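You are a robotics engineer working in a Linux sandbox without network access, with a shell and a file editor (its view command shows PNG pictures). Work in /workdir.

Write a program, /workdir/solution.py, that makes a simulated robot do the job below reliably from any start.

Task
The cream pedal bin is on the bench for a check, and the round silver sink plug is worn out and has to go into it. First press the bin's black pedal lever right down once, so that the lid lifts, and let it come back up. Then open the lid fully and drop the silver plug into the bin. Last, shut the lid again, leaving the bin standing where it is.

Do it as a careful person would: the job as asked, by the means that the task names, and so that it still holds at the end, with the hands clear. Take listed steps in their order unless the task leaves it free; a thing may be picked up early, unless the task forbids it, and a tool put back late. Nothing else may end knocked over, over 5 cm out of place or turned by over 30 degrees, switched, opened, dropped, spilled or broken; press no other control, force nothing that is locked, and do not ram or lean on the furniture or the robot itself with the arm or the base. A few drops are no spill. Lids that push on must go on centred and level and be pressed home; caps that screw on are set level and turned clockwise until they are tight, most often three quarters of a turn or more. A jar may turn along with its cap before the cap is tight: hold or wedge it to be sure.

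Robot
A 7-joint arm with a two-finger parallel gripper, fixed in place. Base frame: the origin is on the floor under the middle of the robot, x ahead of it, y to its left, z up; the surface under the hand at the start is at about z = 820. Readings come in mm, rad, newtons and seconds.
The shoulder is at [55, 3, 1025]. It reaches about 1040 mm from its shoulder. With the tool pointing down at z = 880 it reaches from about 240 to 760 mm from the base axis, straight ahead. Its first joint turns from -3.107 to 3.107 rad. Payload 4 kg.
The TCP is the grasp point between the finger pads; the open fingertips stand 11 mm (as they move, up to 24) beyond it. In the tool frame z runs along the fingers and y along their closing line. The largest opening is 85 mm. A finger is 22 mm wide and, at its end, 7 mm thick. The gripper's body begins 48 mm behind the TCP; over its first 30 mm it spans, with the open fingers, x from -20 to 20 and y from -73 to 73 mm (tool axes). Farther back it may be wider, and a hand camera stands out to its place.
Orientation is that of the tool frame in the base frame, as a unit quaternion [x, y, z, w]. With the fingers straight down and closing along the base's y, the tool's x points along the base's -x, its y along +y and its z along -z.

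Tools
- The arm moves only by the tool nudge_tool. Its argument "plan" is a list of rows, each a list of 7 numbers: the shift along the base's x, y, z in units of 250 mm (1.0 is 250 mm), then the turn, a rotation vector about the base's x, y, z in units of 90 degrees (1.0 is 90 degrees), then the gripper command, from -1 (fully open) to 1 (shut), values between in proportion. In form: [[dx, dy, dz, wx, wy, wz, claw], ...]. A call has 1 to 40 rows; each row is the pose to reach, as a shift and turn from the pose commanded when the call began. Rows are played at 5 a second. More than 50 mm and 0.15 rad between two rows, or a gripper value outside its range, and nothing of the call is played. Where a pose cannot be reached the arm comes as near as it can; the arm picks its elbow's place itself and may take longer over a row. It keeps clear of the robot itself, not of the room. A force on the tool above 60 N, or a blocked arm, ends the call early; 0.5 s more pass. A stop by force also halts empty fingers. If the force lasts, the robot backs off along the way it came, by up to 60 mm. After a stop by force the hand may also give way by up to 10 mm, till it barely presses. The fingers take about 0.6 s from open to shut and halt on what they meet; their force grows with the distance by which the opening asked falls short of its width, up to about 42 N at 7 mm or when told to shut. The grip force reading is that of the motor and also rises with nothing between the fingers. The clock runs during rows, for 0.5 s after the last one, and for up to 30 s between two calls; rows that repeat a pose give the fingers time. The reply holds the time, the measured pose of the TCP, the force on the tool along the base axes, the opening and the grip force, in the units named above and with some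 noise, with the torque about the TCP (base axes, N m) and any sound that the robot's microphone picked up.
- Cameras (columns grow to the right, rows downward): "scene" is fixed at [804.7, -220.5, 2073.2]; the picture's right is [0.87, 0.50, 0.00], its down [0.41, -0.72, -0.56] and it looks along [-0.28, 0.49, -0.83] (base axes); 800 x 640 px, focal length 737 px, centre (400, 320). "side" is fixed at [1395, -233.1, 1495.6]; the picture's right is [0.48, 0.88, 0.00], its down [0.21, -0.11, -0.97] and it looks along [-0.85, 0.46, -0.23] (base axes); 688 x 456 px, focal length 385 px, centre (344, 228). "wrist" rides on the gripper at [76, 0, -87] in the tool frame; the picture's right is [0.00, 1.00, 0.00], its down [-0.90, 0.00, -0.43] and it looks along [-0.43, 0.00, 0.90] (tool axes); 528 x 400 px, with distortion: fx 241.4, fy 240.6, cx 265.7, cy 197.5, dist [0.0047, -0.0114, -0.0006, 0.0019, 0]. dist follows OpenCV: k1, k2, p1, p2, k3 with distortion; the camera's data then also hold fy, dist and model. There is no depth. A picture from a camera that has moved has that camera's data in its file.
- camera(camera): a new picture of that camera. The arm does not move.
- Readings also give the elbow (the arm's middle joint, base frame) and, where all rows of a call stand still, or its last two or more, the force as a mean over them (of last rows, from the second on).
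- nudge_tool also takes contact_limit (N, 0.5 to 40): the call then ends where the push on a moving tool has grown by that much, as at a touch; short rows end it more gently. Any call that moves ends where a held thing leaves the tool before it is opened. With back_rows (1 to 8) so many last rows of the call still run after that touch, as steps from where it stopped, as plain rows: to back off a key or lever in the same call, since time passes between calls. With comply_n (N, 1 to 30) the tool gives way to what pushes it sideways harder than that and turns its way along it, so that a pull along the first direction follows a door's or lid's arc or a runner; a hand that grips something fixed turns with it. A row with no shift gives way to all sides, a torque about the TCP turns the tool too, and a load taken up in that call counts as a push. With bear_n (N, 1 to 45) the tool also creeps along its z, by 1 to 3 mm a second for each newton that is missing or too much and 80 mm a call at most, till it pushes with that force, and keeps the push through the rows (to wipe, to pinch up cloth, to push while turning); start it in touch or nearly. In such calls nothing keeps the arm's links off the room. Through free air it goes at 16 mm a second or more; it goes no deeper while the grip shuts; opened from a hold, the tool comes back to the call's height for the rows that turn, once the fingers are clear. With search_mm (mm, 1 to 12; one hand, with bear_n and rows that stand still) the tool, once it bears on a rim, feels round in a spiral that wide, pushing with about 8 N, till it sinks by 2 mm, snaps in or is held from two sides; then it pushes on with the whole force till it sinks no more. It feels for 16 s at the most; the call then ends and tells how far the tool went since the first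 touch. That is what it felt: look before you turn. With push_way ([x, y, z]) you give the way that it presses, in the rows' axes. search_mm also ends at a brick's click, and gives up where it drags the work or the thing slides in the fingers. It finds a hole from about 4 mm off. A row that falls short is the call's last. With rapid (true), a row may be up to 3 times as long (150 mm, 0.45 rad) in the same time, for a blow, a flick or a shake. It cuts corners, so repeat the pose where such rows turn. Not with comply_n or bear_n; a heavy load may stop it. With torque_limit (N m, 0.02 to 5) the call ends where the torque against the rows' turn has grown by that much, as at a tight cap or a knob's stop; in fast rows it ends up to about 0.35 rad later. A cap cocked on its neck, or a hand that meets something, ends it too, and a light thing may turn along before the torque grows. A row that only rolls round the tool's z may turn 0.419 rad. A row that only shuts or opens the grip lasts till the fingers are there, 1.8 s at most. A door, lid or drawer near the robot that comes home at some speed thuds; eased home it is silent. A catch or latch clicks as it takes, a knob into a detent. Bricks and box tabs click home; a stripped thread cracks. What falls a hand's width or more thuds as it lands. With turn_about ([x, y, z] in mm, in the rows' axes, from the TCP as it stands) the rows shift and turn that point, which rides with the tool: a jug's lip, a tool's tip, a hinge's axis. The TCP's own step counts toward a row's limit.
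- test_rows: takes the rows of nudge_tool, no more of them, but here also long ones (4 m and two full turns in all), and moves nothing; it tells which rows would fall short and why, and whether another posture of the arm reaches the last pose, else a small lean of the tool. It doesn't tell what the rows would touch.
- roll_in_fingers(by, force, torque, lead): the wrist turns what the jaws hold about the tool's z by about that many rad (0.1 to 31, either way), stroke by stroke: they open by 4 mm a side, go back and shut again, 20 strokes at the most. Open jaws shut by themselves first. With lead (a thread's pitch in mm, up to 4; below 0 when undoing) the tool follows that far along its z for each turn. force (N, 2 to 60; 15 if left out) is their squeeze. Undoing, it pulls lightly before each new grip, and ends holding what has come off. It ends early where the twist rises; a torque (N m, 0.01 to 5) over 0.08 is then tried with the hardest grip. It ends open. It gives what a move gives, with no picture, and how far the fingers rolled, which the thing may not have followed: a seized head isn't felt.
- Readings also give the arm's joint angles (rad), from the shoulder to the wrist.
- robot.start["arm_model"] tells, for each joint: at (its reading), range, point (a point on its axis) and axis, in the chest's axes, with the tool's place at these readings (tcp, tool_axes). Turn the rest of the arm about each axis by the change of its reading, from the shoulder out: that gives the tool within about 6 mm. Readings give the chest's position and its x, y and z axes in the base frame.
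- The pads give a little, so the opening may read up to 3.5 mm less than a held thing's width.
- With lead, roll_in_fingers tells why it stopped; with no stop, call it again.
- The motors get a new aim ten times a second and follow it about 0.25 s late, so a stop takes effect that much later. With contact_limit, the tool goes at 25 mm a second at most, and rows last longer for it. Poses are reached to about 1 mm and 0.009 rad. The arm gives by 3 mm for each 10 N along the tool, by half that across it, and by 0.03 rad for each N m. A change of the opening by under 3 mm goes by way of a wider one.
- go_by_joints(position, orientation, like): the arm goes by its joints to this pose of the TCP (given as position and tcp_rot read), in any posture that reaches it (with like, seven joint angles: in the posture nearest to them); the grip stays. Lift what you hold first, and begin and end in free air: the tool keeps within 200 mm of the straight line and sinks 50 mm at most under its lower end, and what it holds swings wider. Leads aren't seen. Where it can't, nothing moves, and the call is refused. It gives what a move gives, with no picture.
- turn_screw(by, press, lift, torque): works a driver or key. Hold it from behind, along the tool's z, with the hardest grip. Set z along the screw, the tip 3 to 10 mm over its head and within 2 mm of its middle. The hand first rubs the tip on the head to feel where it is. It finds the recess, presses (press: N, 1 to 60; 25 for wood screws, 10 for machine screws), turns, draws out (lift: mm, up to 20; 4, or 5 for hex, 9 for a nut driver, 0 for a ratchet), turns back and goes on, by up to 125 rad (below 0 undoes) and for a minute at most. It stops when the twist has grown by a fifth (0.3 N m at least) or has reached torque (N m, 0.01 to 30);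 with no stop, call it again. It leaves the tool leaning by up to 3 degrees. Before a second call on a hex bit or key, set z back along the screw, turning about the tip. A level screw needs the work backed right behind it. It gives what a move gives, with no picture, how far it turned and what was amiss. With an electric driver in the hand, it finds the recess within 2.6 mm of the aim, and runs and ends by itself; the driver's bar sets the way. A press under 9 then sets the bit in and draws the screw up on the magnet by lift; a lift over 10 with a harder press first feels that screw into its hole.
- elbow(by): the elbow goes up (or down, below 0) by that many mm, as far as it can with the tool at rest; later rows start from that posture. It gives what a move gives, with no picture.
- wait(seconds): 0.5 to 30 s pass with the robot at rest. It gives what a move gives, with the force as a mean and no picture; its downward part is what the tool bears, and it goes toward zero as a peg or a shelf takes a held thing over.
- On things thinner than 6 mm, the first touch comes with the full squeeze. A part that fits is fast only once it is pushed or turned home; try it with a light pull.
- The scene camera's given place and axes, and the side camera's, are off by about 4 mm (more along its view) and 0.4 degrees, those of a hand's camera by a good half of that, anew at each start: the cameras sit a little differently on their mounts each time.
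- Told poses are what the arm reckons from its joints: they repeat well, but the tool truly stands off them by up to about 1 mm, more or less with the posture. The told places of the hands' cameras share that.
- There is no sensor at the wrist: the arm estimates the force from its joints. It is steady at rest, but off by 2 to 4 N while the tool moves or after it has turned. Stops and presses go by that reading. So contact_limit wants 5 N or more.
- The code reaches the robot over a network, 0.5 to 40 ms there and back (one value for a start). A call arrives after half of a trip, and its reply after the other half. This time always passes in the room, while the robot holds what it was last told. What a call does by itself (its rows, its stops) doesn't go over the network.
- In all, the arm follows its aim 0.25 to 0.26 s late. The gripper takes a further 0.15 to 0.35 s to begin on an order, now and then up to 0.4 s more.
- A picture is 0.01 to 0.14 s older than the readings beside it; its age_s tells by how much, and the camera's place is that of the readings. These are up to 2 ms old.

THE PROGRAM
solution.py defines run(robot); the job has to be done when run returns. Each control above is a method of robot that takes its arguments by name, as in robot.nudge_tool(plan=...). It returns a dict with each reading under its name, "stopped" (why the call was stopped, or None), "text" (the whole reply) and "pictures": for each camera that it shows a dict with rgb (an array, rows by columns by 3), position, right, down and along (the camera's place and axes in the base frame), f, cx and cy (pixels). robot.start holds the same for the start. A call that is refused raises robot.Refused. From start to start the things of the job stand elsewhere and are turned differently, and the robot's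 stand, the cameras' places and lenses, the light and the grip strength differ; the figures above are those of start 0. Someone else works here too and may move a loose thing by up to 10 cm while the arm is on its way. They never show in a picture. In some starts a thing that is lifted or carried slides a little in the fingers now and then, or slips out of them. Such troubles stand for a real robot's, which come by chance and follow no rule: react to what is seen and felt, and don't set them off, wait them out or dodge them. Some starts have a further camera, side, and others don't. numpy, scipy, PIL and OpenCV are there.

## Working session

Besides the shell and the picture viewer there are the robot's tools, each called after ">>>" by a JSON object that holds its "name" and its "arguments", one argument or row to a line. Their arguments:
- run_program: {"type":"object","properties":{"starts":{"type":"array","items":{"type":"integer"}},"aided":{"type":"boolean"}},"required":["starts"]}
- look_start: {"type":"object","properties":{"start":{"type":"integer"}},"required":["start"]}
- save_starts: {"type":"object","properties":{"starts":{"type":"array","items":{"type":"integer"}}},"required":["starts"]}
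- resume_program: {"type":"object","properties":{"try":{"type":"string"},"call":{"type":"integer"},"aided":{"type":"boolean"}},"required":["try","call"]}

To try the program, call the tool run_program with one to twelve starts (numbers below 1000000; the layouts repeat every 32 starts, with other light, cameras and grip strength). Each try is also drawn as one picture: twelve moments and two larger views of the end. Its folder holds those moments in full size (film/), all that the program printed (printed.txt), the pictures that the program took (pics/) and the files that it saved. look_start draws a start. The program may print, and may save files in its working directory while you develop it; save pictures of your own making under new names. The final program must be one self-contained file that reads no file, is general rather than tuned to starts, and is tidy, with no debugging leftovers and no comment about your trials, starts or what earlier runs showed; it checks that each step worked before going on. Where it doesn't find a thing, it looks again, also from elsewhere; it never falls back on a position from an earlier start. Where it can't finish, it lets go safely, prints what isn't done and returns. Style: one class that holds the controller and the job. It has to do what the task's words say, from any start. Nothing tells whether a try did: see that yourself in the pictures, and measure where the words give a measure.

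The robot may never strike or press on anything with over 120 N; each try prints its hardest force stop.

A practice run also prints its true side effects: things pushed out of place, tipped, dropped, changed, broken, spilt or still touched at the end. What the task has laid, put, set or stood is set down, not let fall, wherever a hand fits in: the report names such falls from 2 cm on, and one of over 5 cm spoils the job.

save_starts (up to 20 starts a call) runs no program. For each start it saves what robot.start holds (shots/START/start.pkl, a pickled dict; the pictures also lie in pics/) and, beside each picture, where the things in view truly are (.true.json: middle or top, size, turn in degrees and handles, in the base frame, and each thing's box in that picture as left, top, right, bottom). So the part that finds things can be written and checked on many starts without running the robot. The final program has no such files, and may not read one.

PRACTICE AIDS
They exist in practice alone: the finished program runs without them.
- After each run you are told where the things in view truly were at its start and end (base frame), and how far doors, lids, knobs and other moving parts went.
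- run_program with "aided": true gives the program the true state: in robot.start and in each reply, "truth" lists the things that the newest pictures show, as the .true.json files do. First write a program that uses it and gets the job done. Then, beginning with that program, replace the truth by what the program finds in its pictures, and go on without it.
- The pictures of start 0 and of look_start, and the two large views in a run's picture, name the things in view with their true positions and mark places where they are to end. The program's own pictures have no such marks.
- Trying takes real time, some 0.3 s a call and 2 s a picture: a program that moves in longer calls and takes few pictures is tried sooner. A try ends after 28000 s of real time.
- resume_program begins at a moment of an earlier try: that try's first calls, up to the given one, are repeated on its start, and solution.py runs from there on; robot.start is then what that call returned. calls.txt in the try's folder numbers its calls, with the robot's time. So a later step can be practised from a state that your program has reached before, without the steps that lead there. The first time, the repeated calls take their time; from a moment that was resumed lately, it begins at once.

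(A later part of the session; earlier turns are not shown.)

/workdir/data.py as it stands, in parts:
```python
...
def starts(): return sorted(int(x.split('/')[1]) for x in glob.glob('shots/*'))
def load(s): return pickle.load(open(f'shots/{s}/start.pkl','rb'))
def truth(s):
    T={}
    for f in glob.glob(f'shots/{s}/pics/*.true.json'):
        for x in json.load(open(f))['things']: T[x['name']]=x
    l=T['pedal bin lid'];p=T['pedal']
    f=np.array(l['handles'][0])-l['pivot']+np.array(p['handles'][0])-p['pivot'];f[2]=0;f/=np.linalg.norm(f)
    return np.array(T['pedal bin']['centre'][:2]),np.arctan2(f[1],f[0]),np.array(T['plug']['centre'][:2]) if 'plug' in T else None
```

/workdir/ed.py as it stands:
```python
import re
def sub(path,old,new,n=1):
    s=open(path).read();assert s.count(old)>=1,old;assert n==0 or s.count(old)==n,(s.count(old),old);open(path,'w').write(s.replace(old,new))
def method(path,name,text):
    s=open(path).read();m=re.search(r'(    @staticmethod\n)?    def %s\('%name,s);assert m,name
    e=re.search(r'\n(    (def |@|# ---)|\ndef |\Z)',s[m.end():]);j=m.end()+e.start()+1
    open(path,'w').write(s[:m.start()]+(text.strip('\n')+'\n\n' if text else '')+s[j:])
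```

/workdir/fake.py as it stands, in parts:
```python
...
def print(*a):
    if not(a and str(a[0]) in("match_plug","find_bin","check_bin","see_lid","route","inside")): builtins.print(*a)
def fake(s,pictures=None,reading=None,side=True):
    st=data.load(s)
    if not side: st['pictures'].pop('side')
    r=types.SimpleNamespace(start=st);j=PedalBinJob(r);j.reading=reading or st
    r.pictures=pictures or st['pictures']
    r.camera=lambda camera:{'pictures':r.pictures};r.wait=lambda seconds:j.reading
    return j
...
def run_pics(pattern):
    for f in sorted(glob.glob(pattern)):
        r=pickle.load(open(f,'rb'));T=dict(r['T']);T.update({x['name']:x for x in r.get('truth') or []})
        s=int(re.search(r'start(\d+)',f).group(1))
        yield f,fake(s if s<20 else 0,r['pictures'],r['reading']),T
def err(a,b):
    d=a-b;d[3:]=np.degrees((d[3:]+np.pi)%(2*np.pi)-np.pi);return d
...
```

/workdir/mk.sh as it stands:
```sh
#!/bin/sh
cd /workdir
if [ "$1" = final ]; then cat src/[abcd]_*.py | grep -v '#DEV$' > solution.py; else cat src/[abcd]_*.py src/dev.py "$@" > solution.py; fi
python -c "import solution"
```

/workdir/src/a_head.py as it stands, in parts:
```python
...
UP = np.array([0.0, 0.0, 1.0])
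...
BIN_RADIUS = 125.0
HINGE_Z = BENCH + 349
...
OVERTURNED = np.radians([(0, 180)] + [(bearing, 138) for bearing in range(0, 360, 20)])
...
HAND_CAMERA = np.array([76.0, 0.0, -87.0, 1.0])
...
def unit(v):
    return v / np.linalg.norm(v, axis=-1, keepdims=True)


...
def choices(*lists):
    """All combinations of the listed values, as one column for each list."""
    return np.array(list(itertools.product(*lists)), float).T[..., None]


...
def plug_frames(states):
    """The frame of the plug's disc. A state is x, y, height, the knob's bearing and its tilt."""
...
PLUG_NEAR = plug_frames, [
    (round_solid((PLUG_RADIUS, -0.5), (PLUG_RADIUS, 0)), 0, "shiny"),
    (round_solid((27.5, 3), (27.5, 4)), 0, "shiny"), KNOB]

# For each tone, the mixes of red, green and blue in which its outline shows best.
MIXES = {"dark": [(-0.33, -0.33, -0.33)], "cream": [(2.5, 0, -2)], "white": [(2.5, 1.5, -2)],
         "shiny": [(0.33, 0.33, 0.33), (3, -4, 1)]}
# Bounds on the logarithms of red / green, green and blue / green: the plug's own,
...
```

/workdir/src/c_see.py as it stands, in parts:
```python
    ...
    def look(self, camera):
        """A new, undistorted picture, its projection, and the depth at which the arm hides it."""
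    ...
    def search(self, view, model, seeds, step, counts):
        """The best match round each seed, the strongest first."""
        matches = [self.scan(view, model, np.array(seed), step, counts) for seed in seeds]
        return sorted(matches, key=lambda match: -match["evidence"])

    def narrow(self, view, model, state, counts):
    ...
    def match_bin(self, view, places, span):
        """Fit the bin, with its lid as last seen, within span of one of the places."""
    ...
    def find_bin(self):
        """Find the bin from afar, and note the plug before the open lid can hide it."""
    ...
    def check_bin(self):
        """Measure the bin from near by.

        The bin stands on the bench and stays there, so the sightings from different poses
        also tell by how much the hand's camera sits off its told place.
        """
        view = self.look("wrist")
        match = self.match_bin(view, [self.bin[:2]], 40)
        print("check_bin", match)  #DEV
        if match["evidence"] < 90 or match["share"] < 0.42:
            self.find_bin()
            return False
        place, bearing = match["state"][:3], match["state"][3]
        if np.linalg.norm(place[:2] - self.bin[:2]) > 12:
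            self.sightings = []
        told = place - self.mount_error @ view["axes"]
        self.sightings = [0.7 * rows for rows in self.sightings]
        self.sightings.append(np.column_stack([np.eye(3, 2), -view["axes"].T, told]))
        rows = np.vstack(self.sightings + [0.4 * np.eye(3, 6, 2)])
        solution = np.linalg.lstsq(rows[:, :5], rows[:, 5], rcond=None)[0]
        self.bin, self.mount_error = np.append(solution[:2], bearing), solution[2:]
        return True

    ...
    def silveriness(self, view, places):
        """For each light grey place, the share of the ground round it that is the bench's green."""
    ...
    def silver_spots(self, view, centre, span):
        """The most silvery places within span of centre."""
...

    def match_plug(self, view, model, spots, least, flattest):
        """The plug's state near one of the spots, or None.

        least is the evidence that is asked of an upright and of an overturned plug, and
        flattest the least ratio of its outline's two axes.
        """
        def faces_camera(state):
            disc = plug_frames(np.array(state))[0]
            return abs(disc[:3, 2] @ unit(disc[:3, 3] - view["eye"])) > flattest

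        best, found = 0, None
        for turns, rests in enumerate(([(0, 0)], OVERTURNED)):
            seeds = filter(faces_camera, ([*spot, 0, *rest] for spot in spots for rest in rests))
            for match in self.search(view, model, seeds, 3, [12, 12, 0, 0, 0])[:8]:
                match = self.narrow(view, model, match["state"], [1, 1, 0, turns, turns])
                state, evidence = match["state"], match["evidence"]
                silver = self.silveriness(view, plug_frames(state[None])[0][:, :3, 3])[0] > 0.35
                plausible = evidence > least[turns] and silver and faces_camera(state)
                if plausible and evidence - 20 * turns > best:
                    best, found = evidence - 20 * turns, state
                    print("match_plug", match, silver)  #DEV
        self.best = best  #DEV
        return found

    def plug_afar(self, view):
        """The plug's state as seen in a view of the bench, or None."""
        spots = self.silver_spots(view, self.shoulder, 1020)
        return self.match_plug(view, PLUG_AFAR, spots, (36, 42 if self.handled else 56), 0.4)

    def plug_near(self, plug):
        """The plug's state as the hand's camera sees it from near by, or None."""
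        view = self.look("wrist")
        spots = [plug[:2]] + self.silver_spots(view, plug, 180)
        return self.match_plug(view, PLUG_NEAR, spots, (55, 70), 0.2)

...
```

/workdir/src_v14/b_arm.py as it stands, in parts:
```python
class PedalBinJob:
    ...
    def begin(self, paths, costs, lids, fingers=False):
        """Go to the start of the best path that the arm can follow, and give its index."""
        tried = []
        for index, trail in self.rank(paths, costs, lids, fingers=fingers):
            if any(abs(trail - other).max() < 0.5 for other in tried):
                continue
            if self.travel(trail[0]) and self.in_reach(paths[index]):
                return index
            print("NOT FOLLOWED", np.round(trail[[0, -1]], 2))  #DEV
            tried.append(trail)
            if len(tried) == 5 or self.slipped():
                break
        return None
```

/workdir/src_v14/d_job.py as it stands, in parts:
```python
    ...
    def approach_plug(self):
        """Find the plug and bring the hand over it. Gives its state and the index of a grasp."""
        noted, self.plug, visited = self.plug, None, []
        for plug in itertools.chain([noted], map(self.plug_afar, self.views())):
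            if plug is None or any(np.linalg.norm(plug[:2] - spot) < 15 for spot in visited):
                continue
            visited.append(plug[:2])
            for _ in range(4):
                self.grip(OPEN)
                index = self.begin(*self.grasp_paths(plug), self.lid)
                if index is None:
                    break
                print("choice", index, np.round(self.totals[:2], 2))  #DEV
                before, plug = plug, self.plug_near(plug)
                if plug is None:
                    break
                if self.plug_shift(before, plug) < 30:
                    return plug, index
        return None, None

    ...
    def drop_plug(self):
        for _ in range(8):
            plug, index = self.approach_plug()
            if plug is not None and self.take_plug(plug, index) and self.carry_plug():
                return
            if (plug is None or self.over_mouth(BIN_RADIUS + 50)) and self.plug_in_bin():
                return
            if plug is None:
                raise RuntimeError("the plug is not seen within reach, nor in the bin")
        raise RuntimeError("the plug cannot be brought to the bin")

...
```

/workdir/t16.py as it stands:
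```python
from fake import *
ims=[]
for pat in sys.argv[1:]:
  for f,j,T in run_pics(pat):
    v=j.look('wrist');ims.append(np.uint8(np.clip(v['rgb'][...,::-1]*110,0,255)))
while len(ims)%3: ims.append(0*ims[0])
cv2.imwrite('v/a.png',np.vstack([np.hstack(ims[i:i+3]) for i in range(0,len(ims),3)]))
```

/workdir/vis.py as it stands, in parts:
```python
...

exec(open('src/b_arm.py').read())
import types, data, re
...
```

```bash
cd /workdir; sed -i 's/"white": \[(2.5, 1.5, -2)\]/"white": [(0.5, 0.5, 0.5)]/' src/a_head.py; cat > t26.py <<'E'
"""near plug: true and false evidence, also overexposed"""
from fake import *
from multiprocessing import Pool
def one(a):
    f,gain=a
    _,j,T=next(run_pics(f));r=pickle.load(open(f,'rb'))
    P=j.robot.pictures['wrist'];P['rgb']=np.uint8(np.clip(P['rgb']*float(gain),0,255))
    j.mount_error=r['mount'];j.bin=r['bin'];j.lid=r['lid'];v=j.look('wrist');c=np.array(T['plug']['centre'],float)
    out=[]
    for turns,rests in enumerate(([(0,0)],OVERTURNED)):
        for m in j.search(v,PLUG_NEAR,[[*s,0,*q] for s in [c[:2]+[6,-5]]+j.silver_spots(v,c,180) for q in rests],3,[12,12,0,0,0])[:8]:
            m=j.narrow(v,PLUG_NEAR,m['state'],[1,1,0,turns,turns]);st=m['state']
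            out.append((turns,m['evidence'],np.linalg.norm(st[:2]-c[:2]),j.silveriness(v,plug_frames(st[None])[0][:,:3,3])[0]>.35,np.linalg.norm(st[:2]-j.bin[:2]),st[4]))
    return f,gain,c[2]<835,v['glare'].mean(),out
if __name__=='__main__':
    A=[(f,g) for f in sorted(glob.glob('runs/027_*/p*near.pkl')) for g in(1,1.25,1.5)]+[(f,1) for f in glob.glob('runs/01[68]_*/p*near.pkl')]
    with Pool(2) as P: R=P.map(one,A)
    pickle.dump(R,open('/tmp/near.pkl','wb'))
    mx=lambda L:round(max(L,default=-99))
    for g in(1,1.25,1.5):
        Q=[r for r in R if r[1]==g and r[2]]
        print(g,'true upright',sorted((mx(o[1] for o in r[4] if o[0]==0 and o[2]<7)) for r in Q))
        print('   not silver',sum(any(o[0]==0 and o[2]<7 and not o[3] for o in r[4]) for r in Q),'overturned lead',sorted(mx(o[1] for o in r[4] if o[0]==1 and o[2]<25)-mx(o[1] for o in r[4] if o[0]==0 and o[2]<7) for r in Q)[-8:])
        for t in(0,1): print('   false',t,'near',sorted(mx(o[1] for o in r[4] if o[0]==t and 7+18*t<o[2]<50) for r in Q)[-4:],'silver',sorted(mx(o[1] for o in r[4] if o[0]==t and o[2]>50 and o[3]) for r in Q)[-6:],'other',sorted(mx(o[1] for o in r[4] if o[0]==t and o[2]>50 and not o[3]) for r in Q)[-6:])
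E
time python t26.py
```

```text
1 true upright [41, 52, 54, 56, 60, 76, 89, 89, 95, 106, 110, 113, 115, 115, 118, 120, 121, 121, 122, 122, 123, 123, 124, 125, 126, 132, 133, 133, 134, 134, 135, 135, 136, 139, 140, 140, 142, 142, 143, 143, 143, 144, 144, 146, 146, 147, 148, 150, 151, 152, 153, 154, 154, 157, 158, 159, 159, 162, 169]
   not silver 1 overturned lead [-6, -3, 0, 2, 96, 108, 109, 117]
   false 0 near [-99, -99, -14, 41] silver [-8, -5, -4, 4, 4, 17] other [15, 17, 17, 20, 21, 25]
   false 1 near [-99, -99, 31, 88] silver [62, 66, 67, 67, 68, 71] other [69, 70, 78, 81, 81, 82]
1.25 true upright [-99, -99, 33, 40, 51, 52, 57, 63, 72, 81, 81, 82, 85, 92, 102, 103, 108, 109, 110, 120, 129, 129, 139, 142, 144, 148, 152, 153, 169]
   not silver 10 overturned lead [5, 9, 11, 18, 19, 19, 146, 162]
   false 0 near [-99, 18, 27, 33] silver [9, 10, 10, 11, 13, 13] other [13, 13, 13, 17, 19, 21]
   false 1 near [-99, -99, -99, -99] silver [-99, -99, -99, -99, 77, 86] other [49, 69, 74, 80, 83, 102]
1.5 true upright [-99, -99, -99, -99, -99, -99, 6, 7, 13, 19, 21, 25, 29, 31, 34, 38, 40, 42, 45, 57, 65, 79, 95, 103, 105, 131, 131, 138, 141]
   not silver 18 overturned lead [22, 25, 27, 32, 126, 141, 157, 177]
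   false 0 near [12, 25, 25, 43] silver [11, 11, 11, 15, 15, 18] other [17, 17, 18, 19, 22, 22]
   false 1 near [-99, 10, 25, 48] silver [-99, -99, -99, -99, -99, 18] other [49, 70, 71, 77, 87, 90]
real	1m19.281s
user	1m59.914s
sys	0m1.149s
```

```bash
cd /workdir; python - <<'E'
from ed import *
a='src/a_head.py';b='src/b_arm.py';c='src/c_see.py';d='src/d_job.py'
method(c,'match_plug','''
    def match_plug(self, view, model, spots, least, flattest, expected=np.inf):
        """The plug's state near one of the spots, or None.

        least is the evidence that is asked of an upright and of an overturned plug, and
        flattest the least ratio of its outline's two axes. At the place where it is expected,
        a weaker outline will do, whatever its colour.
        """
        def faces_camera(state):
            disc = plug_frames(np.array(state))[0]
            return abs(disc[:3, 2] @ unit(disc[:3, 3] - view["eye"])) > flattest

        best, found = 0, None
        for turns, rests in enumerate(([(0, 0)], OVERTURNED)):
            seeds = filter(faces_camera, ([*spot, 0, *rest] for spot in spots for rest in rests))
            for match in self.search(view, model, seeds, 3, [12, 12, 0, 0, 0])[:8]:
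                match = self.narrow(view, model, match["state"], [1, 1, 0, turns, turns])
                state, evidence = match["state"], match["evidence"]
                if np.linalg.norm(state[:2] - expected) < 25:
                    plausible = evidence > least[turns] - 15
                else:
                    silver = self.silveriness(view, plug_frames(state[None])[0][:, :3, 3])[0]
                    plausible = evidence > least[turns] and silver > 0.35
                outside = np.linalg.norm(state[:2] - self.bin[:2]) > BIN_RADIUS + 15
                if plausible and outside and faces_camera(state) and evidence - 20 * turns > best:
                    best, found = evidence - 20 * turns, state
                    print("match_plug", match)  #DEV
        self.best = best  #DEV
        return found
''')
sub(c,'spots, (55, 70), 0.2)','spots, (55, 85), 0.2, plug[:2])')
sub(b,'''        self.sightings = []
''','''        self.sightings = []
        self.vain_looks = []
''')
sub(b,'''give its index."""
        tried = []
''','''give its index.

        Places from which the hand's camera has looked in vain are the last choice.
        """
        for hand in self.vain_looks:
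            costs = costs + 3 * (np.linalg.norm((paths[:, 0] - hand) @ HAND_CAMERA, axis=1) < 50)
        tried = []
''')
sub(c,'''            self.find_bin()
            return False''','''            self.vain_looks.append(self.aim)
            self.find_bin()
            return False''')
sub(d,'''                if plug is None:
                    break
                if self.plug_shift''','''                if plug is None:
                    self.vain_looks.append(self.aim)
                    break
                if self.plug_shift''')
sub(d,'any(np.linalg.norm(plug[:2] - spot) < 15 for spot in visited):','sum(np.linalg.norm(plug[:2] - spot) < 20 for spot in visited) > 2:')
sub(d,'''        for _ in range(8):
            plug, index''','''        for _ in range(12):
            plug, index''')
sub(a,'''# For each tone, the mixes of red, green and blue in which its outline shows best.
''','''# For each tone, the mixes of red, green and blue in which its outline shows best.
# Cream is white in an overexposed picture.
''')
E
cat > t27.py <<'E'
"""first look on all saved starts"""
from fake import *
from multiprocessing import Pool
def one(s):
    j=fake(s);xy,b,p=data.truth(s);v=j.look('scene')
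    grid = choices(range(-1000, 1001, 200), range(-1000, 1001, 200)).T[0]
    m=j.match_bin(v,j.shoulder[:2]+grid[np.linalg.norm(grid,axis=1)<1100],104)
    place=m['state'][:3];ray=place+HINGE_Z*UP-v['eye'];place=place-ray*place[2]/ray[2]
    j.bin=np.r_[xy,b];q=j.plug_afar(v)
    vis=any(x['name']=='plug' for x in __import__('json').load(open(f'shots/{s}/pics/000_scene.true.json'))['things'])
    return s,v['glare'].mean(),m['evidence'],np.linalg.norm(place[:2]-xy),abs(err(m['state'],np.r_[xy,0,b,0])[3]),vis,None if q is None else -1 if p is None else np.linalg.norm(q[:2]-p),j.best,q
if __name__=='__main__':
    with Pool(2) as P: R=P.map(one,[s for s in data.starts() if s>=1000 or s in(23,113)])
    pickle.dump(R,open('/tmp/first.pkl','wb'))
    print(len(R),'glare',sorted(round(r[1],2) for r in R)[-5:]);print('ev',sorted((round(r[2]),r[0]) for r in R)[:6]);print('xy',sorted((round(r[3]),r[0]) for r in R)[-6:]);print('deg',sorted((round(r[4]),r[0]) for r in R)[-8:])
    print('plug ok',sum(r[6] is not None and 0<=r[6]<35 for r in R),'hidden',[r[0] for r in R if r[6] is None and not r[5]],'missed',[r[0] for r in R if r[6] is None and r[5]],'false',[(r[0],round(r[6]),round(r[7]),r[8]) for r in R if r[6] is not None and not 0<=r[6]<35])
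    print('plug err',sorted(round(r[6]) for r in R if r[6] is not None)[-10:])
E
time python t27.py
```

```text
121 glare [np.float64(0.07), np.float64(0.08), np.float64(0.09), np.float64(0.1), np.float64(0.51)]
ev [(515, 113), (561, 1070), (581, 1095), (711, 1053), (712, 1031), (746, 1071)]
xy [(17, 1029), (17, 1043), (18, 1058), (19, 1026), (20, 1004), (20, 1019)]
deg [(1, 1084), (1, 1085), (1, 1098), (1, 1100), (1, 1102), (1, 1107), (1, 1117), (10, 1079)]
plug ok 116 hidden [] missed [113, 1021, 1046, 1082, 1115] false []
plug err [16, 17, 17, 18, 18, 18, 19, 19, 22, 27]
real	7m28.265s
user	12m0.759s
sys	0m6.096s
```

```bash
cd /workdir; sh mk.sh final; awk 'length>100{print FILENAME": "FNR": "$0}' solution.py; sh mk.sh
```

```text
(no output)
```

>>> {"name": "run_program", "arguments": {
  "starts": [23,1021,1046,1082,1115,1079,1070,1095]
}}

```text
start 23: the program ran to its end; ended at 157 s after 71 calls; force stops 0; side effects: none; picture: runs/028_start23/film.png
truly, at the start (base frame, mm): pedal middle [388.0, -413.0, 859.0], turned to -0.0 degrees (shut 0.0, open 6.0); pedal bin lid middle [528.0, -465.0, 1183.0], turned to -0.0 degrees (shut 0.0, open 94.0); plug middle [751.0, -314.0, 833.0], turned -34.0 degrees; pedal bin middle [529.0, -465.0, 992.0], turned -110.0 degrees
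truly, at the end (base frame, mm): pedal middle [388.0, -414.0, 859.0], turned to -0.0 degrees (shut 0.0, open 6.0); pedal bin lid middle [528.0, -465.0, 1183.0], turned to -0.0 degrees (shut 0.0, open 94.0); plug middle [528.0, -465.0, 857.0], turned -36.0 degrees; pedal bin middle [529.0, -465.0, 992.0], turned -110.0 degrees
truly, parts that move: pedal turns from 0 (shut) to 6 (open) degrees: -0 at the start, -0 to 6.5 on the way, -0 at the end; pedal bin lid turns from 0 (shut) to 94 (open) degrees: -0 at the start, -0 to 94 on the way, -0 at the end; spares drawer slides from 0 (shut) to 340 (open) mm: 0 at the start, 0 to 0 on the way, 0 at the end; tool drawer slides from 0 (shut) to 340 (open) mm: 0 at the start, 0 to 0 on the way, 0 at the end; check scale tare button slides from 0 (shut) to 2 (open) mm: -0 at the start, -0 to -0 on the way, -0 at the end
Done. cpu 24

start 1021: the program ran to its end; ended at 179 s after 83 calls; force stops 0; side effects: none; picture: runs/028_start1021/film.png
truly, at the start (base frame, mm): pedal middle [109.0, -493.0, 859.0], turned to -0.0 degrees (shut 0.0, open 6.0); pedal bin lid middle [248.0, -547.0, 1183.0], turned to -0.0 degrees (shut 0.0, open 94.0); plug middle [519.0, -473.0, 833.0], turned -126.0 degrees; pedal bin middle [249.0, -547.0, 992.0], turned -111.0 degrees
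truly, at the end (base frame, mm): pedal middle [109.0, -494.0, 859.0], turned to -0.0 degrees (shut 0.0, open 6.0); pedal bin lid middle [248.0, -547.0, 1183.0], turned to -0.0 degrees (shut 0.0, open 94.0); plug middle [245.0, -546.0, 857.0], turned -94.0 degrees; pedal bin middle [249.0, -547.0, 992.0], turned -111.0 degrees
truly, parts that move: pedal turns from 0 (shut) to 6 (open) degrees: -0 at the start, -0 to 6.5 on the way, -0 at the end; pedal bin lid turns from 0 (shut) to 94 (open) degrees: -0 at the start, -0 to 94 on the way, -0 at the end; spares drawer slides from 0 (shut) to 340 (open) mm: 0 at the start, 0 to 0 on the way, 0 at the end; check scale tare button slides from 0 (shut) to 2 (open) mm: -0 at the start, -0 to -0 on the way, -0 at the end
Done. cpu 29

start 1046: the program ran to its end; ended at 192 s after 89 calls; force stops 0; side effects: none; picture: runs/028_start1046/film.png
truly, at the start (base frame, mm): pedal middle [317.0, 432.0, 859.0], turned to -0.0 degrees (shut 0.0, open 6.0); pedal bin lid middle [447.0, 505.0, 1183.0], turned to -0.0 degrees (shut 0.0, open 94.0); plug middle [26.0, 556.0, 833.0], turned -91.0 degrees; pedal bin middle [448.0, 506.0, 992.0], turned -61.0 degrees; weed killer sachet middle [663.0, 182.0, 823.0], turned 58.0 degrees; sponge middle [747.0, 90.0, 836.0]; tool drawer middle [653.0, 141.0, 701.0], slid to 0.0 (shut 0.0, open 340.0); ink pad middle [853.0, 5.0, 828.0], turned -45.0 degrees; rubber stamp middle [829.0, 185.0, 859.0], turned -45.0 degrees; weed killer sachet middle [747.0, 274.0, 823.0], turned 52.0 degrees
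truly, at the end (base frame, mm): pedal middle [317.0, 432.0, 859.0], turned to -0.0 degrees (shut 0.0, open 6.0); pedal bin lid middle [447.0, 505.0, 1183.0], turned to -0.0 degrees (shut 0.0, open 94.0); plug middle [447.0, 504.0, 857.0], turned -119.0 degrees; pedal bin middle [448.0, 506.0, 992.0], turned -61.0 degrees
truly, parts that move: pedal turns from 0 (shut) to 6 (open) degrees: -0 at the start, -0 to 6.5 on the way, -0 at the end; pedal bin lid turns from 0 (shut) to 94 (open) degrees: -0 at the start, -0 to 94 on the way, -0 at the end; tool drawer slides from 0 (shut) to 340 (open) mm: 0 at the start, 0 to 0 on the way, 0 at the end; spares drawer slides from 0 (shut) to 340 (open) mm: 0 at the start, 0 to 0 on the way, 0 at the end; check scale tare button slides from 0 (shut) to 2 (open) mm: -0 at the start, -0 to -0 on the way, -0 at the end
Done. cpu 35

start 1082: the program ran to its end; ended at 166 s after 82 calls; force stops 0; side effects: none; picture: runs/028_start1082/film.png
truly, at the start (base frame, mm): pedal middle [417.0, -498.0, 859.0], turned to -0.0 degrees (shut 0.0, open 6.0); pedal bin lid middle [565.0, -482.0, 1183.0], turned to -0.0 degrees (shut 0.0, open 94.0); plug middle [598.0, -142.0, 833.0], turned 170.0 degrees; pedal bin middle [566.0, -482.0, 992.0], turned -84.0 degrees
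truly, at the end (base frame, mm): pedal middle [417.0, -498.0, 859.0], turned to -0.0 degrees (shut 0.0, open 6.0); pedal bin lid middle [565.0, -482.0, 1183.0], turned to -0.0 degrees (shut 0.0, open 94.0); plug middle [568.0, -483.0, 857.0], turned 131.0 degrees; pedal bin middle [566.0, -482.0, 992.0], turned -84.0 degrees
truly, parts that move: pedal turns from 0 (shut) to 6 (open) degrees: -0 at the start, -0 to 6.5 on the way, -0 at the end; pedal bin lid turns from 0 (shut) to 94 (open) degrees: -0 at the start, -0 to 94 on the way, -0 at the end; spares drawer slides from 0 (shut) to 340 (open) mm: 0 at the start, 0 to 0 on the way, 0 at the end; check scale tare button slides from 0 (shut) to 2 (open) mm: -0 at the start, -0 to -0 on the way, -0 at the end
Done. cpu 28

start 1115: the program ran to its end; ended at 336 s after 185 calls; force stops 0; side effects: none; picture: runs/028_start1115/film.png
truly, at the start (base frame, mm): pedal middle [559.0, 36.0, 859.0], turned to -0.0 degrees (shut 0.0, open 6.0); pedal bin lid middle [704.0, 71.0, 1183.0], turned to -0.0 degrees (shut 0.0, open 94.0); plug middle [264.0, 365.0, 833.0], turned 153.0 degrees; pedal bin middle [705.0, 71.0, 992.0], turned -76.0 degrees; check scale tare button middle [614.0, 275.0, 839.0], slid to -0.0 (shut 0.0, open 2.0); check scale middle [700.0, 330.0, 829.0], turned -90.0 degrees
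truly, at the end (base frame, mm): pedal middle [559.0, 36.0, 859.0], turned to -0.0 degrees (shut 0.0, open 6.0); pedal bin lid middle [704.0, 71.0, 1183.0], turned to -0.0 degrees (shut 0.0, open 94.0); plug middle [682.0, 64.0, 861.0], turned 35.0 degrees; pedal bin middle [705.0, 71.0, 992.0], turned -77.0 degrees
truly, parts that move: pedal turns from 0 (shut) to 6 (open) degrees: -0 at the start, -0 to 6.5 on the way, -0 at the end; pedal bin lid turns from 0 (shut) to 94 (open) degrees: -0 at the start, -0 to 94 on the way, -0 at the end; check scale tare button slides from 0 (shut) to 2 (open) mm: -0 at the start, -0 to -0 on the way, -0 at the end; emergency stop slides from 0 (shut) to 8 (open) mm: 0 at the start, 0 to 0 on the way, 0 at the end; belt stop button slides from 0 (shut) to 4 (open) mm: -0 at the start, -0 to -0 on the way, -0 at the end; belt direction switch turns from 0 (shut) to 60 (open) degrees: 0 at the start, 0 to 0 on the way, 0 at the end; count reset button slides from 0 (shut) to 4 (open) mm: -0 at the start, -0 to -0 on the way, -0 at the end
Done. cpu 74

start 1079: the program ran to its end; ended at 187 s after 89 calls; force stops 0; side effects: none; picture: runs/028_start1079/film.png
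truly, at the start (base frame, mm): pedal middle [388.0, -413.0, 859.0], turned to -0.0 degrees (shut 0.0, open 6.0); pedal bin lid middle [528.0, -465.0, 1183.0], turned to -0.0 degrees (shut 0.0, open 94.0); plug middle [751.0, -314.0, 833.0], turned -34.0 degrees; pedal bin middle [529.0, -465.0, 992.0], turned -110.0 degrees
truly, at the end (base frame, mm): pedal middle [388.0, -414.0, 859.0], turned to -0.0 degrees (shut 0.0, open 6.0); pedal bin lid middle [528.0, -465.0, 1183.0], turned to -0.0 degrees (shut 0.0, open 94.0); plug middle [535.0, -466.0, 857.0], turned -176.0 degrees; pedal bin middle [529.0, -465.0, 992.0], turned -110.0 degrees
truly, parts that move: pedal turns from 0 (shut) to 6 (open) degrees: -0 at the start, -0 to 6.5 on the way, -0 at the end; pedal bin lid turns from 0 (shut) to 94 (open) degrees: -0 at the start, -0 to 94 on the way, -0 at the end; spares drawer slides from 0 (shut) to 340 (open) mm: 0 at the start, 0 to 0 on the way, 0 at the end; tool drawer slides from 0 (shut) to 340 (open) mm: 0 at the start, 0 to 0 on the way, 0 at the end; check scale tare button slides from 0 (shut) to 2 (open) mm: -0 at the start, -0 to -0 on the way, -0 at the end
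Done. cpu 31

start 1070: the program ran to its end; ended at 157 s after 72 calls; force stops 0; side effects: none; picture: runs/028_start1070/film.png
truly, at the start (base frame, mm): pedal middle [361.0, -452.0, 859.0], turned to -0.0 degrees (shut 0.0, open 6.0); pedal bin lid middle [308.0, -591.0, 1183.0], turned to -0.0 degrees (shut 0.0, open 94.0); plug middle [334.0, -194.0, 833.0], turned -57.0 degrees; pedal bin middle [308.0, -592.0, 992.0], turned 159.0 degrees
truly, at the end (base frame, mm): pedal middle [361.0, -452.0, 859.0], turned to -0.0 degrees (shut 0.0, open 6.0); pedal bin lid middle [308.0, -591.0, 1183.0], turned to -0.0 degrees (shut 0.0, open 94.0); plug middle [308.0, -587.0, 857.0], turned -92.0 degrees; pedal bin middle [308.0, -592.0, 992.0], turned 159.0 degrees
truly, parts that move: pedal turns from 0 (shut) to 6 (open) degrees: -0 at the start, -0 to 6.5 on the way, -0 at the end; pedal bin lid turns from 0 (shut) to 94 (open) degrees: -0 at the start, -0 to 94 on the way, -0 at the end; check scale tare button slides from 0 (shut) to 2 (open) mm: -0 at the start, -0 to -0 on the way, -0 at the end; spares drawer slides from 0 (shut) to 340 (open) mm: 0 at the start, 0 to 0 on the way, 0 at the end; emergency stop slides from 0 (shut) to 8 (open) mm: 0 at the start, 0 to 0 on the way, 0 at the end
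Done. cpu 24

start 1095: the program ran to its end; ended at 162 s after 72 calls; force stops 0; side effects: none; picture: runs/028_start1095/film.png
truly, at the start (base frame, mm): pedal middle [575.0, 185.0, 859.0], turned to -0.0 degrees (shut 0.0, open 6.0); pedal bin lid middle [609.0, 330.0, 1183.0], turned to -0.0 degrees (shut 0.0, open 94.0); plug middle [441.0, 534.0, 833.0], turned -140.0 degrees; pedal bin middle [610.0, 331.0, 992.0], turned -13.0 degrees
truly, at the end (base frame, mm): pedal middle [575.0, 185.0, 859.0], turned to -0.0 degrees (shut 0.0, open 6.0); pedal bin lid middle [609.0, 330.0, 1183.0], turned to -0.0 degrees (shut 0.0, open 94.0); plug middle [594.0, 331.0, 857.0], turned -134.0 degrees; pedal bin middle [610.0, 331.0, 992.0], turned -13.0 degrees
truly, parts that move: pedal turns from 0 (shut) to 6 (open) degrees: -0 at the start, -0 to 6.5 on the way, -0 at the end; pedal bin lid turns from 0 (shut) to 94 (open) degrees: -0 at the start, -0 to 94 on the way, -0 at the end; spares drawer slides from 0 (shut) to 340 (open) mm: 0 at the start, 0 to 0 on the way, 0 at the end; tool drawer slides from 0 (shut) to 340 (open) mm: 0 at the start, 0 to 0 on the way, 0 at the end; check scale tare button slides from 0 (shut) to 2 (open) mm: -0 at the start, -0 to -0 on the way, -0 at the end
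Done. cpu 23
```

```bash
cd /workdir; sed -n '/plug_near/,$p' runs/028_start1115/log.txt | sed 's/q \[[^]]*\]//; s/F \[[^]]*\]//; s/len [0-9]* //; s/share //; s/match_plug/mp/; s/; the commanded.*//' | grep -vE "^route|^   .* w (8[45]|[245][0-9])\.[0-9] *$" | cut -c1-110 | tr '\n' ';'; echo; grep -c STOP runs/028_*/log.txt; python t16.py 'runs/028_start1115/p*near.pkl'; python - <<'E'
import cv2;a=cv2.imread('v/a.png');cv2.imwrite('v/a.png',cv2.resize(a,None,fx=.6,fy=.6,interpolation=cv2.INTER_AREA))
E
```

```text
pic 13 wrist plug_near;mp ev 136 0.51 [262.1, 365.5, 0.0, 0.0, 0.0];pic 14 wrist plug_near;mp ev 148 0.54 [310.6, 347.0, 0.0, 0.0, 0.0];pic 15 scene views;mp ev 89 0.54 [311.6, 348.0, 0.0, 0.0, 0.0];choice 0 [0.07 0.14];pic 16 wrist plug_near;mp ev 133 0.50 [310.6, 347.0, 0.0, 0.0, 0.0];pic 17 wrist plug_near;mp ev 137 0.54 [310.6, 347.0, 0.0, 0.0, 0.0];carry 170 294 [2.19 2.28];   132.0 [588.3, 280.1, 1253.8]  w 0.0  STOP stopped in row 21: the held thing left the tool;pic 18 scene views;pic 19 wrist views;mp ev 46 0.37 [460.6, 278.0, 0.0, 0.0, 0.0];mp ev 87 0.66 [464.6, 272.5, 0.0, 89.3, 139.5];choice 49 [0.4  0.42];pic 20 wrist plug_near;mp ev 78 0.44 [469.1, 277.5, 0.0, 238.3, 134.0];choice 40 [0.29 0.42];pic 21 wrist plug_near;mp ev 86 0.41 [460.6, 272.0, 0.0, 0.0, 0.0];mp ev 174 0.67 [467.6, 277.5, 0.0, 234.9, 137.0];mp ev 183 0.69 [467.1, 276.5, 0.0, 238.1, 141.0];pic 22 wrist plug_near;mp ev 181 0.67 [467.6, 276.0, 0.0, 233.3, 140.5];mp ev 183 0.68 [467.1, 274.5, 0.0, 218.3, 158.7];   169.6 [467.0, 274.2, 848.6]  w 67.7     ;   171.5 [467.5, 274.3, 917.8]  w 0.0  STOP stopped in row 8: the held thing left the tool;pic 23 scene views;pic 24 wrist views;mp ev 64 0.46 [464.1, 273.5, 0.0, 0.0, 0.0];choice 0 [0.07 0.11];pic 25 wrist plug_near;mp ev 103 0.46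 [459.1, 274.5, 0.0, 0.0, 0.0];mp ev 176 0.68 [463.6, 276.0, 0.0, 2.5, 169.9];mp ev 178 0.69 [467.6, 278.5, 0.0, 218.3, 138.5];choice 36 [0.14 0.27];pic 26 wrist plug_near;mp ev 100 0.43 [461.1, 275.0, 0.0, 0.0, 0.0];mp ev 179 0.67 [467.6, 278.5, 0.0, 214.9, 141.0];mp ev 181 0.69 [464.1, 276.5, 0.0, 0.8, 173.9];choice 32 [0.13 0.13];pic 27 wrist plug_near;mp ev 106 0.46 [461.1, 274.5, 0.0, 0.0, 0.0];mp ev 184 0.70 [467.6, 279.0, 0.0, 219.2, 141.0];choice 36 [0.17 0.22];pic 28 wrist plug_near;mp ev 115 0.49 [461.6, 275.0, 0.0, 0.0, 0.0];mp ev 183 0.70 [464.1, 276.0, 0.0, 0.8, 173.9];pic 29 side views;pic 30 wrist views;pic 31 scene views;pic 32 wrist views;pic 33 scene views;mp ev 55 0.49 [467.6, 279.0, 0.0, 204.2, 139.5];choice 34 [0.23 0.24];pic 34 wrist plug_near;mp ev 91 0.41 [460.6, 276.5, 0.0, 0.0, 0.0];mp ev 169 0.65 [464.1, 276.0, 0.0, 0.0, 176.5];mp ev 182 0.68 [467.6, 278.5, 0.0, 216.6, 140.5];pic 35 wrist plug_near;mp ev 154 0.60 [467.6, 279.5, 0.0, 223.4, 139.0];   245.4 [467.3, 279.5, 848.3]  w 67.7     ;   247.6 [467.7, 279.6, 918.4]  w 67.7     ;carry 103 296 [1.89 2.22];   250.7 [493.2, 250.1, 1097.1]  w 0.0  STOP stopped in row 12: the held thing left the tool;pic 36 scene views;pic 37 wrist views;mp ev 80 0.63 [451.6, 275.5, 0.0, 34.1, 137.0];mp ev 81 0.63 [452.1, 275.0, 0.0, 33.5, 136.5];choice 37 [0.38 0.44];pic 38 wrist plug_near;mp ev 100 0.43 [461.1, 277.0, 0.0, 0.0, 0.0];mp ev 196 0.73 [453.1, 273.5, 0.0, 29.9, 136.5];pic 39 wrist plug_near;mp ev 133 0.55 [454.1, 273.5, 0.0, 34.1, 139.0];   280.2 [454.2, 273.2, 848.1]  w 66.0     ;   282.3 [454.0, 273.5, 917.8]  w 66.0     ;carry 52 314 [2.44 2.73];   287.5 [495.0, 232.6, 1158.0]  w 66.0     ;   292.2 [692.3, 70.7, 1260.6]  w 66.0     ;   294.1 [691.9, 70.8, 1181.2]  w 66.0     ;   296.0 [691.9, 70.8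, 1181.2]  w 85.2   thud  ;choice 2664 [2.41 2.42];pic 40 wrist check_bin;check_bin ev 350 0.60 [706.6, 72.2, -0.5, 193.1, 94.0];pic 41 wrist see_lid;see_lid wrist 396 ev 606 0.72 [705.3, 71.3, 0.5, 193.4, 0.0];pic 42 scene see_lid;see_lid scene 455 ev 942 0.69 [704.5, 73.9, -7.2, 193.6, 1.4];Done.;
runs/028_start1021/log.txt:0
runs/028_start1046/log.txt:0
runs/028_start1070/log.txt:0
runs/028_start1079/log.txt:0
runs/028_start1082/log.txt:0
runs/028_start1095/log.txt:0
runs/028_start1115/log.txt:3
runs/028_start23/log.txt:0
```

View /workdir/v/a.png

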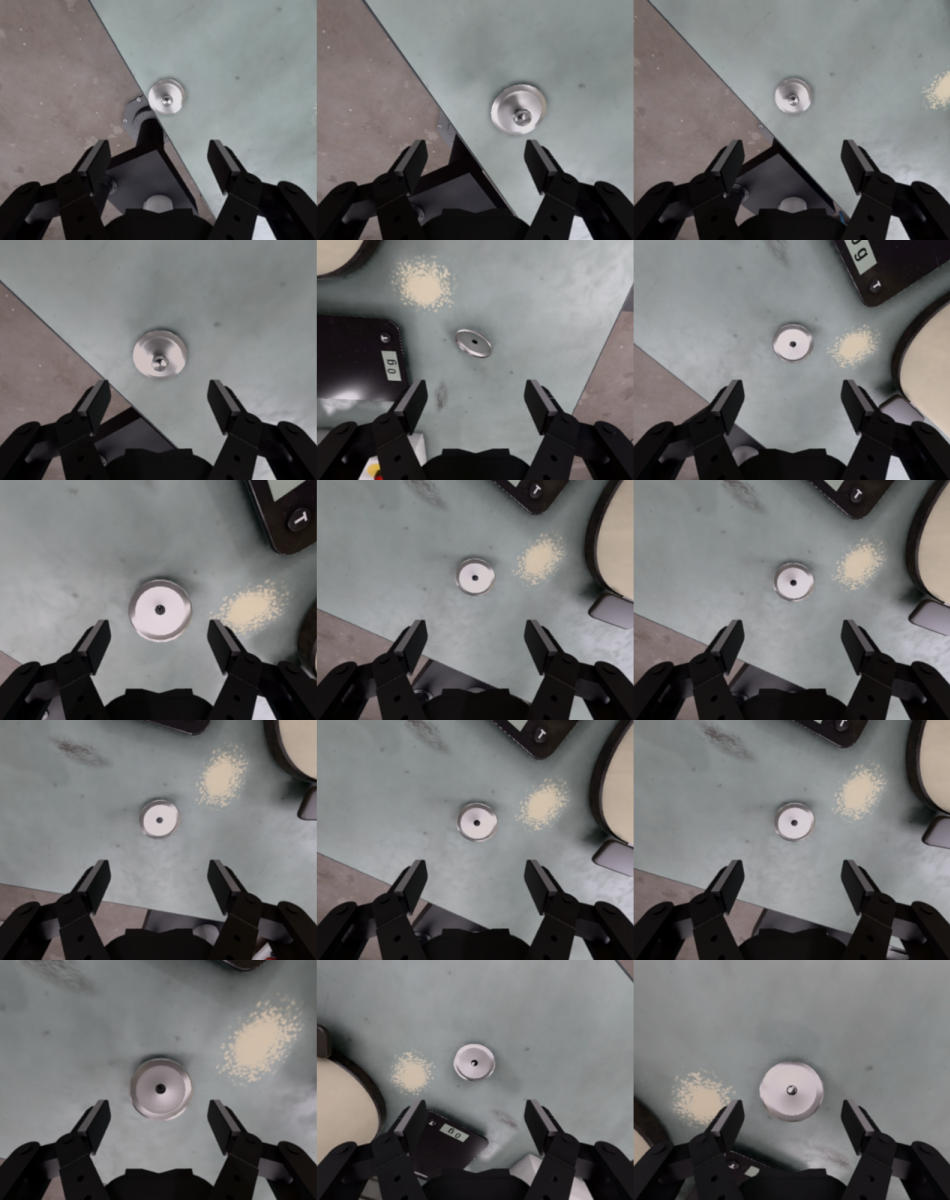

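```bash
cd /workdir; python - <<'E'
from ed import *
method('src/d_job.py','plug_shift','''
    def plug_shift(self, before, after):
        """How far the plug has moved; infinite if it lies so that it needs another grasp."""
        change = (plug_frames(after)[0] - plug_frames(before)[0])[:3]
        same_grasp = abs(change[2, 2]) < 1 and abs(change[:, 2] @ self.aim[:3, 1]) < 0.3
        return np.linalg.norm(change[:, 3]) if same_grasp else np.inf
''')
E
sh mk.sh final; awk 'length>100{print FILENAME": "FNR": "$0}' solution.py; grep -n "DEV\|truth\|open(" solution.py; sed -n '/def look/,/def project/p;/def approach_plug/,/def carry_paths/p' solution.py; rm -rf src_v15; cp -r src src_v15; cp solution.py final_v15.py
```

```text
    def look(self, camera):
        """A new, undistorted picture, its projection, and the depth at which the arm hides it."""
        if camera == "wrist":
            self.grip(OPEN)
            self.note(self.robot.wait(seconds=0.5))
        picture = self.robot.camera(camera=camera)["pictures"][camera]
        focal, centre = picture["f"], np.array([picture["cx"], picture["cy"]]) - 0.5
        matrix = np.diag([focal, picture.get("fy", focal), 1.0])
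        matrix[:2, 2] = centre
        rgb = np.ascontiguousarray(picture["rgb"])
        if "dist" in picture:
            rgb = cv2.undistort(rgb, matrix, np.array(picture["dist"]))
        axes = np.array([picture[name] for name in ("right", "down", "along")])
        eye = picture["position"] + (camera == "wrist") * self.mount_error @ axes
        free = np.zeros(rgb.shape[:2], np.float32)
        free[4:-4, 4:-4] = np.inf
        glare = ndimage.minimum_filter(rgb.min(axis=2), 7) > 243
        view = {"rgb": np.float32(rgb / rgb.mean(axis=(0, 1))), "eye": eye, "axes": axes,
                "lens": matrix @ np.column_stack([axes, -axes @ eye]), "focal": focal,
                "free": free, "glare": glare, "washed out": glare.mean() > 0.15,
                "edges": {}, "on hand": camera == "wrist"}
        if view["on hand"]:
            for side in (1, -1):
                cv2.fillPoly(free, [np.int32(centre + focal * HAND_IN_VIEW * [side, 1])], 0)
        else:
            balls, radii = self.balls(self.joints())
            u, v, depth = self.project(view, balls)
            for i in np.argsort(-depth):
                if depth[i] > 100:
                    size = int(radii[i] * focal / depth[i])
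                    cv2.circle(free, (int(u[i]), int(v[i])), size, float(depth[i]), -1)
        return view

    @staticmethod
    def project(view, points, frames=np.eye(4)):
    def approach_plug(self):
        """Find the plug and bring the hand over it. Gives its state and the index of a grasp."""
        noted, self.plug, visited = self.plug, None, []
        for plug in itertools.chain([noted], map(self.plug_afar, self.views())):
            if plug is None or sum(np.linalg.norm(plug[:2] - spot) < 20 for spot in visited) > 2:
                continue
            visited.append(plug[:2])
            for _ in range(4):
                self.grip(OPEN)
                index = self.begin(*self.grasp_paths(plug), self.lid)
                if index is None:
                    break
                before, plug = plug, self.plug_near(plug)
                if plug is None:
                    self.vain_looks.append(self.aim)
                    break
                if self.plug_shift(before, plug) < 30:
                    return plug, index
        return None, None

    def plug_shift(self, before, after):
        """How far the plug has moved; infinite if it lies so that it needs another grasp."""
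        change = (plug_frames(after)[0] - plug_frames(before)[0])[:3]
        same_grasp = abs(change[2, 2]) < 1 and abs(change[:, 2] @ self.aim[:3, 1]) < 0.3
        return np.linalg.norm(change[:, 3]) if same_grasp else np.inf

    def take_plug(self, plug, index):
        """Close in until the plug lies where the hand aims, then grip and lift it."""
        path = self.grasp_paths(plug)[0][index]
        near = self.move(path[:3])
        for _ in range(3):
            before, plug = plug, self.plug_near(plug) if near else None
            if plug is None or self.plug_shift(before, plug) > 30:
                break
            path = self.grasp_paths(plug)[0][index]
            if self.plug_shift(before, plug) > 5:
                near = self.move(path[2], 60)
                continue
            self.grip(OPEN if plug[4] else 50)
            if self.move(path[2:], 60, contact_limit=12):
                self.grip(SHUT)
                self.handled = True
                if self.holding() and self.move(shifted(self.aim, 70 * UP), 60) and self.holding():
                    return True
                self.grip(OPEN)
            break
        self.move(path[0])
        return False

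    def carry_paths(self):
```

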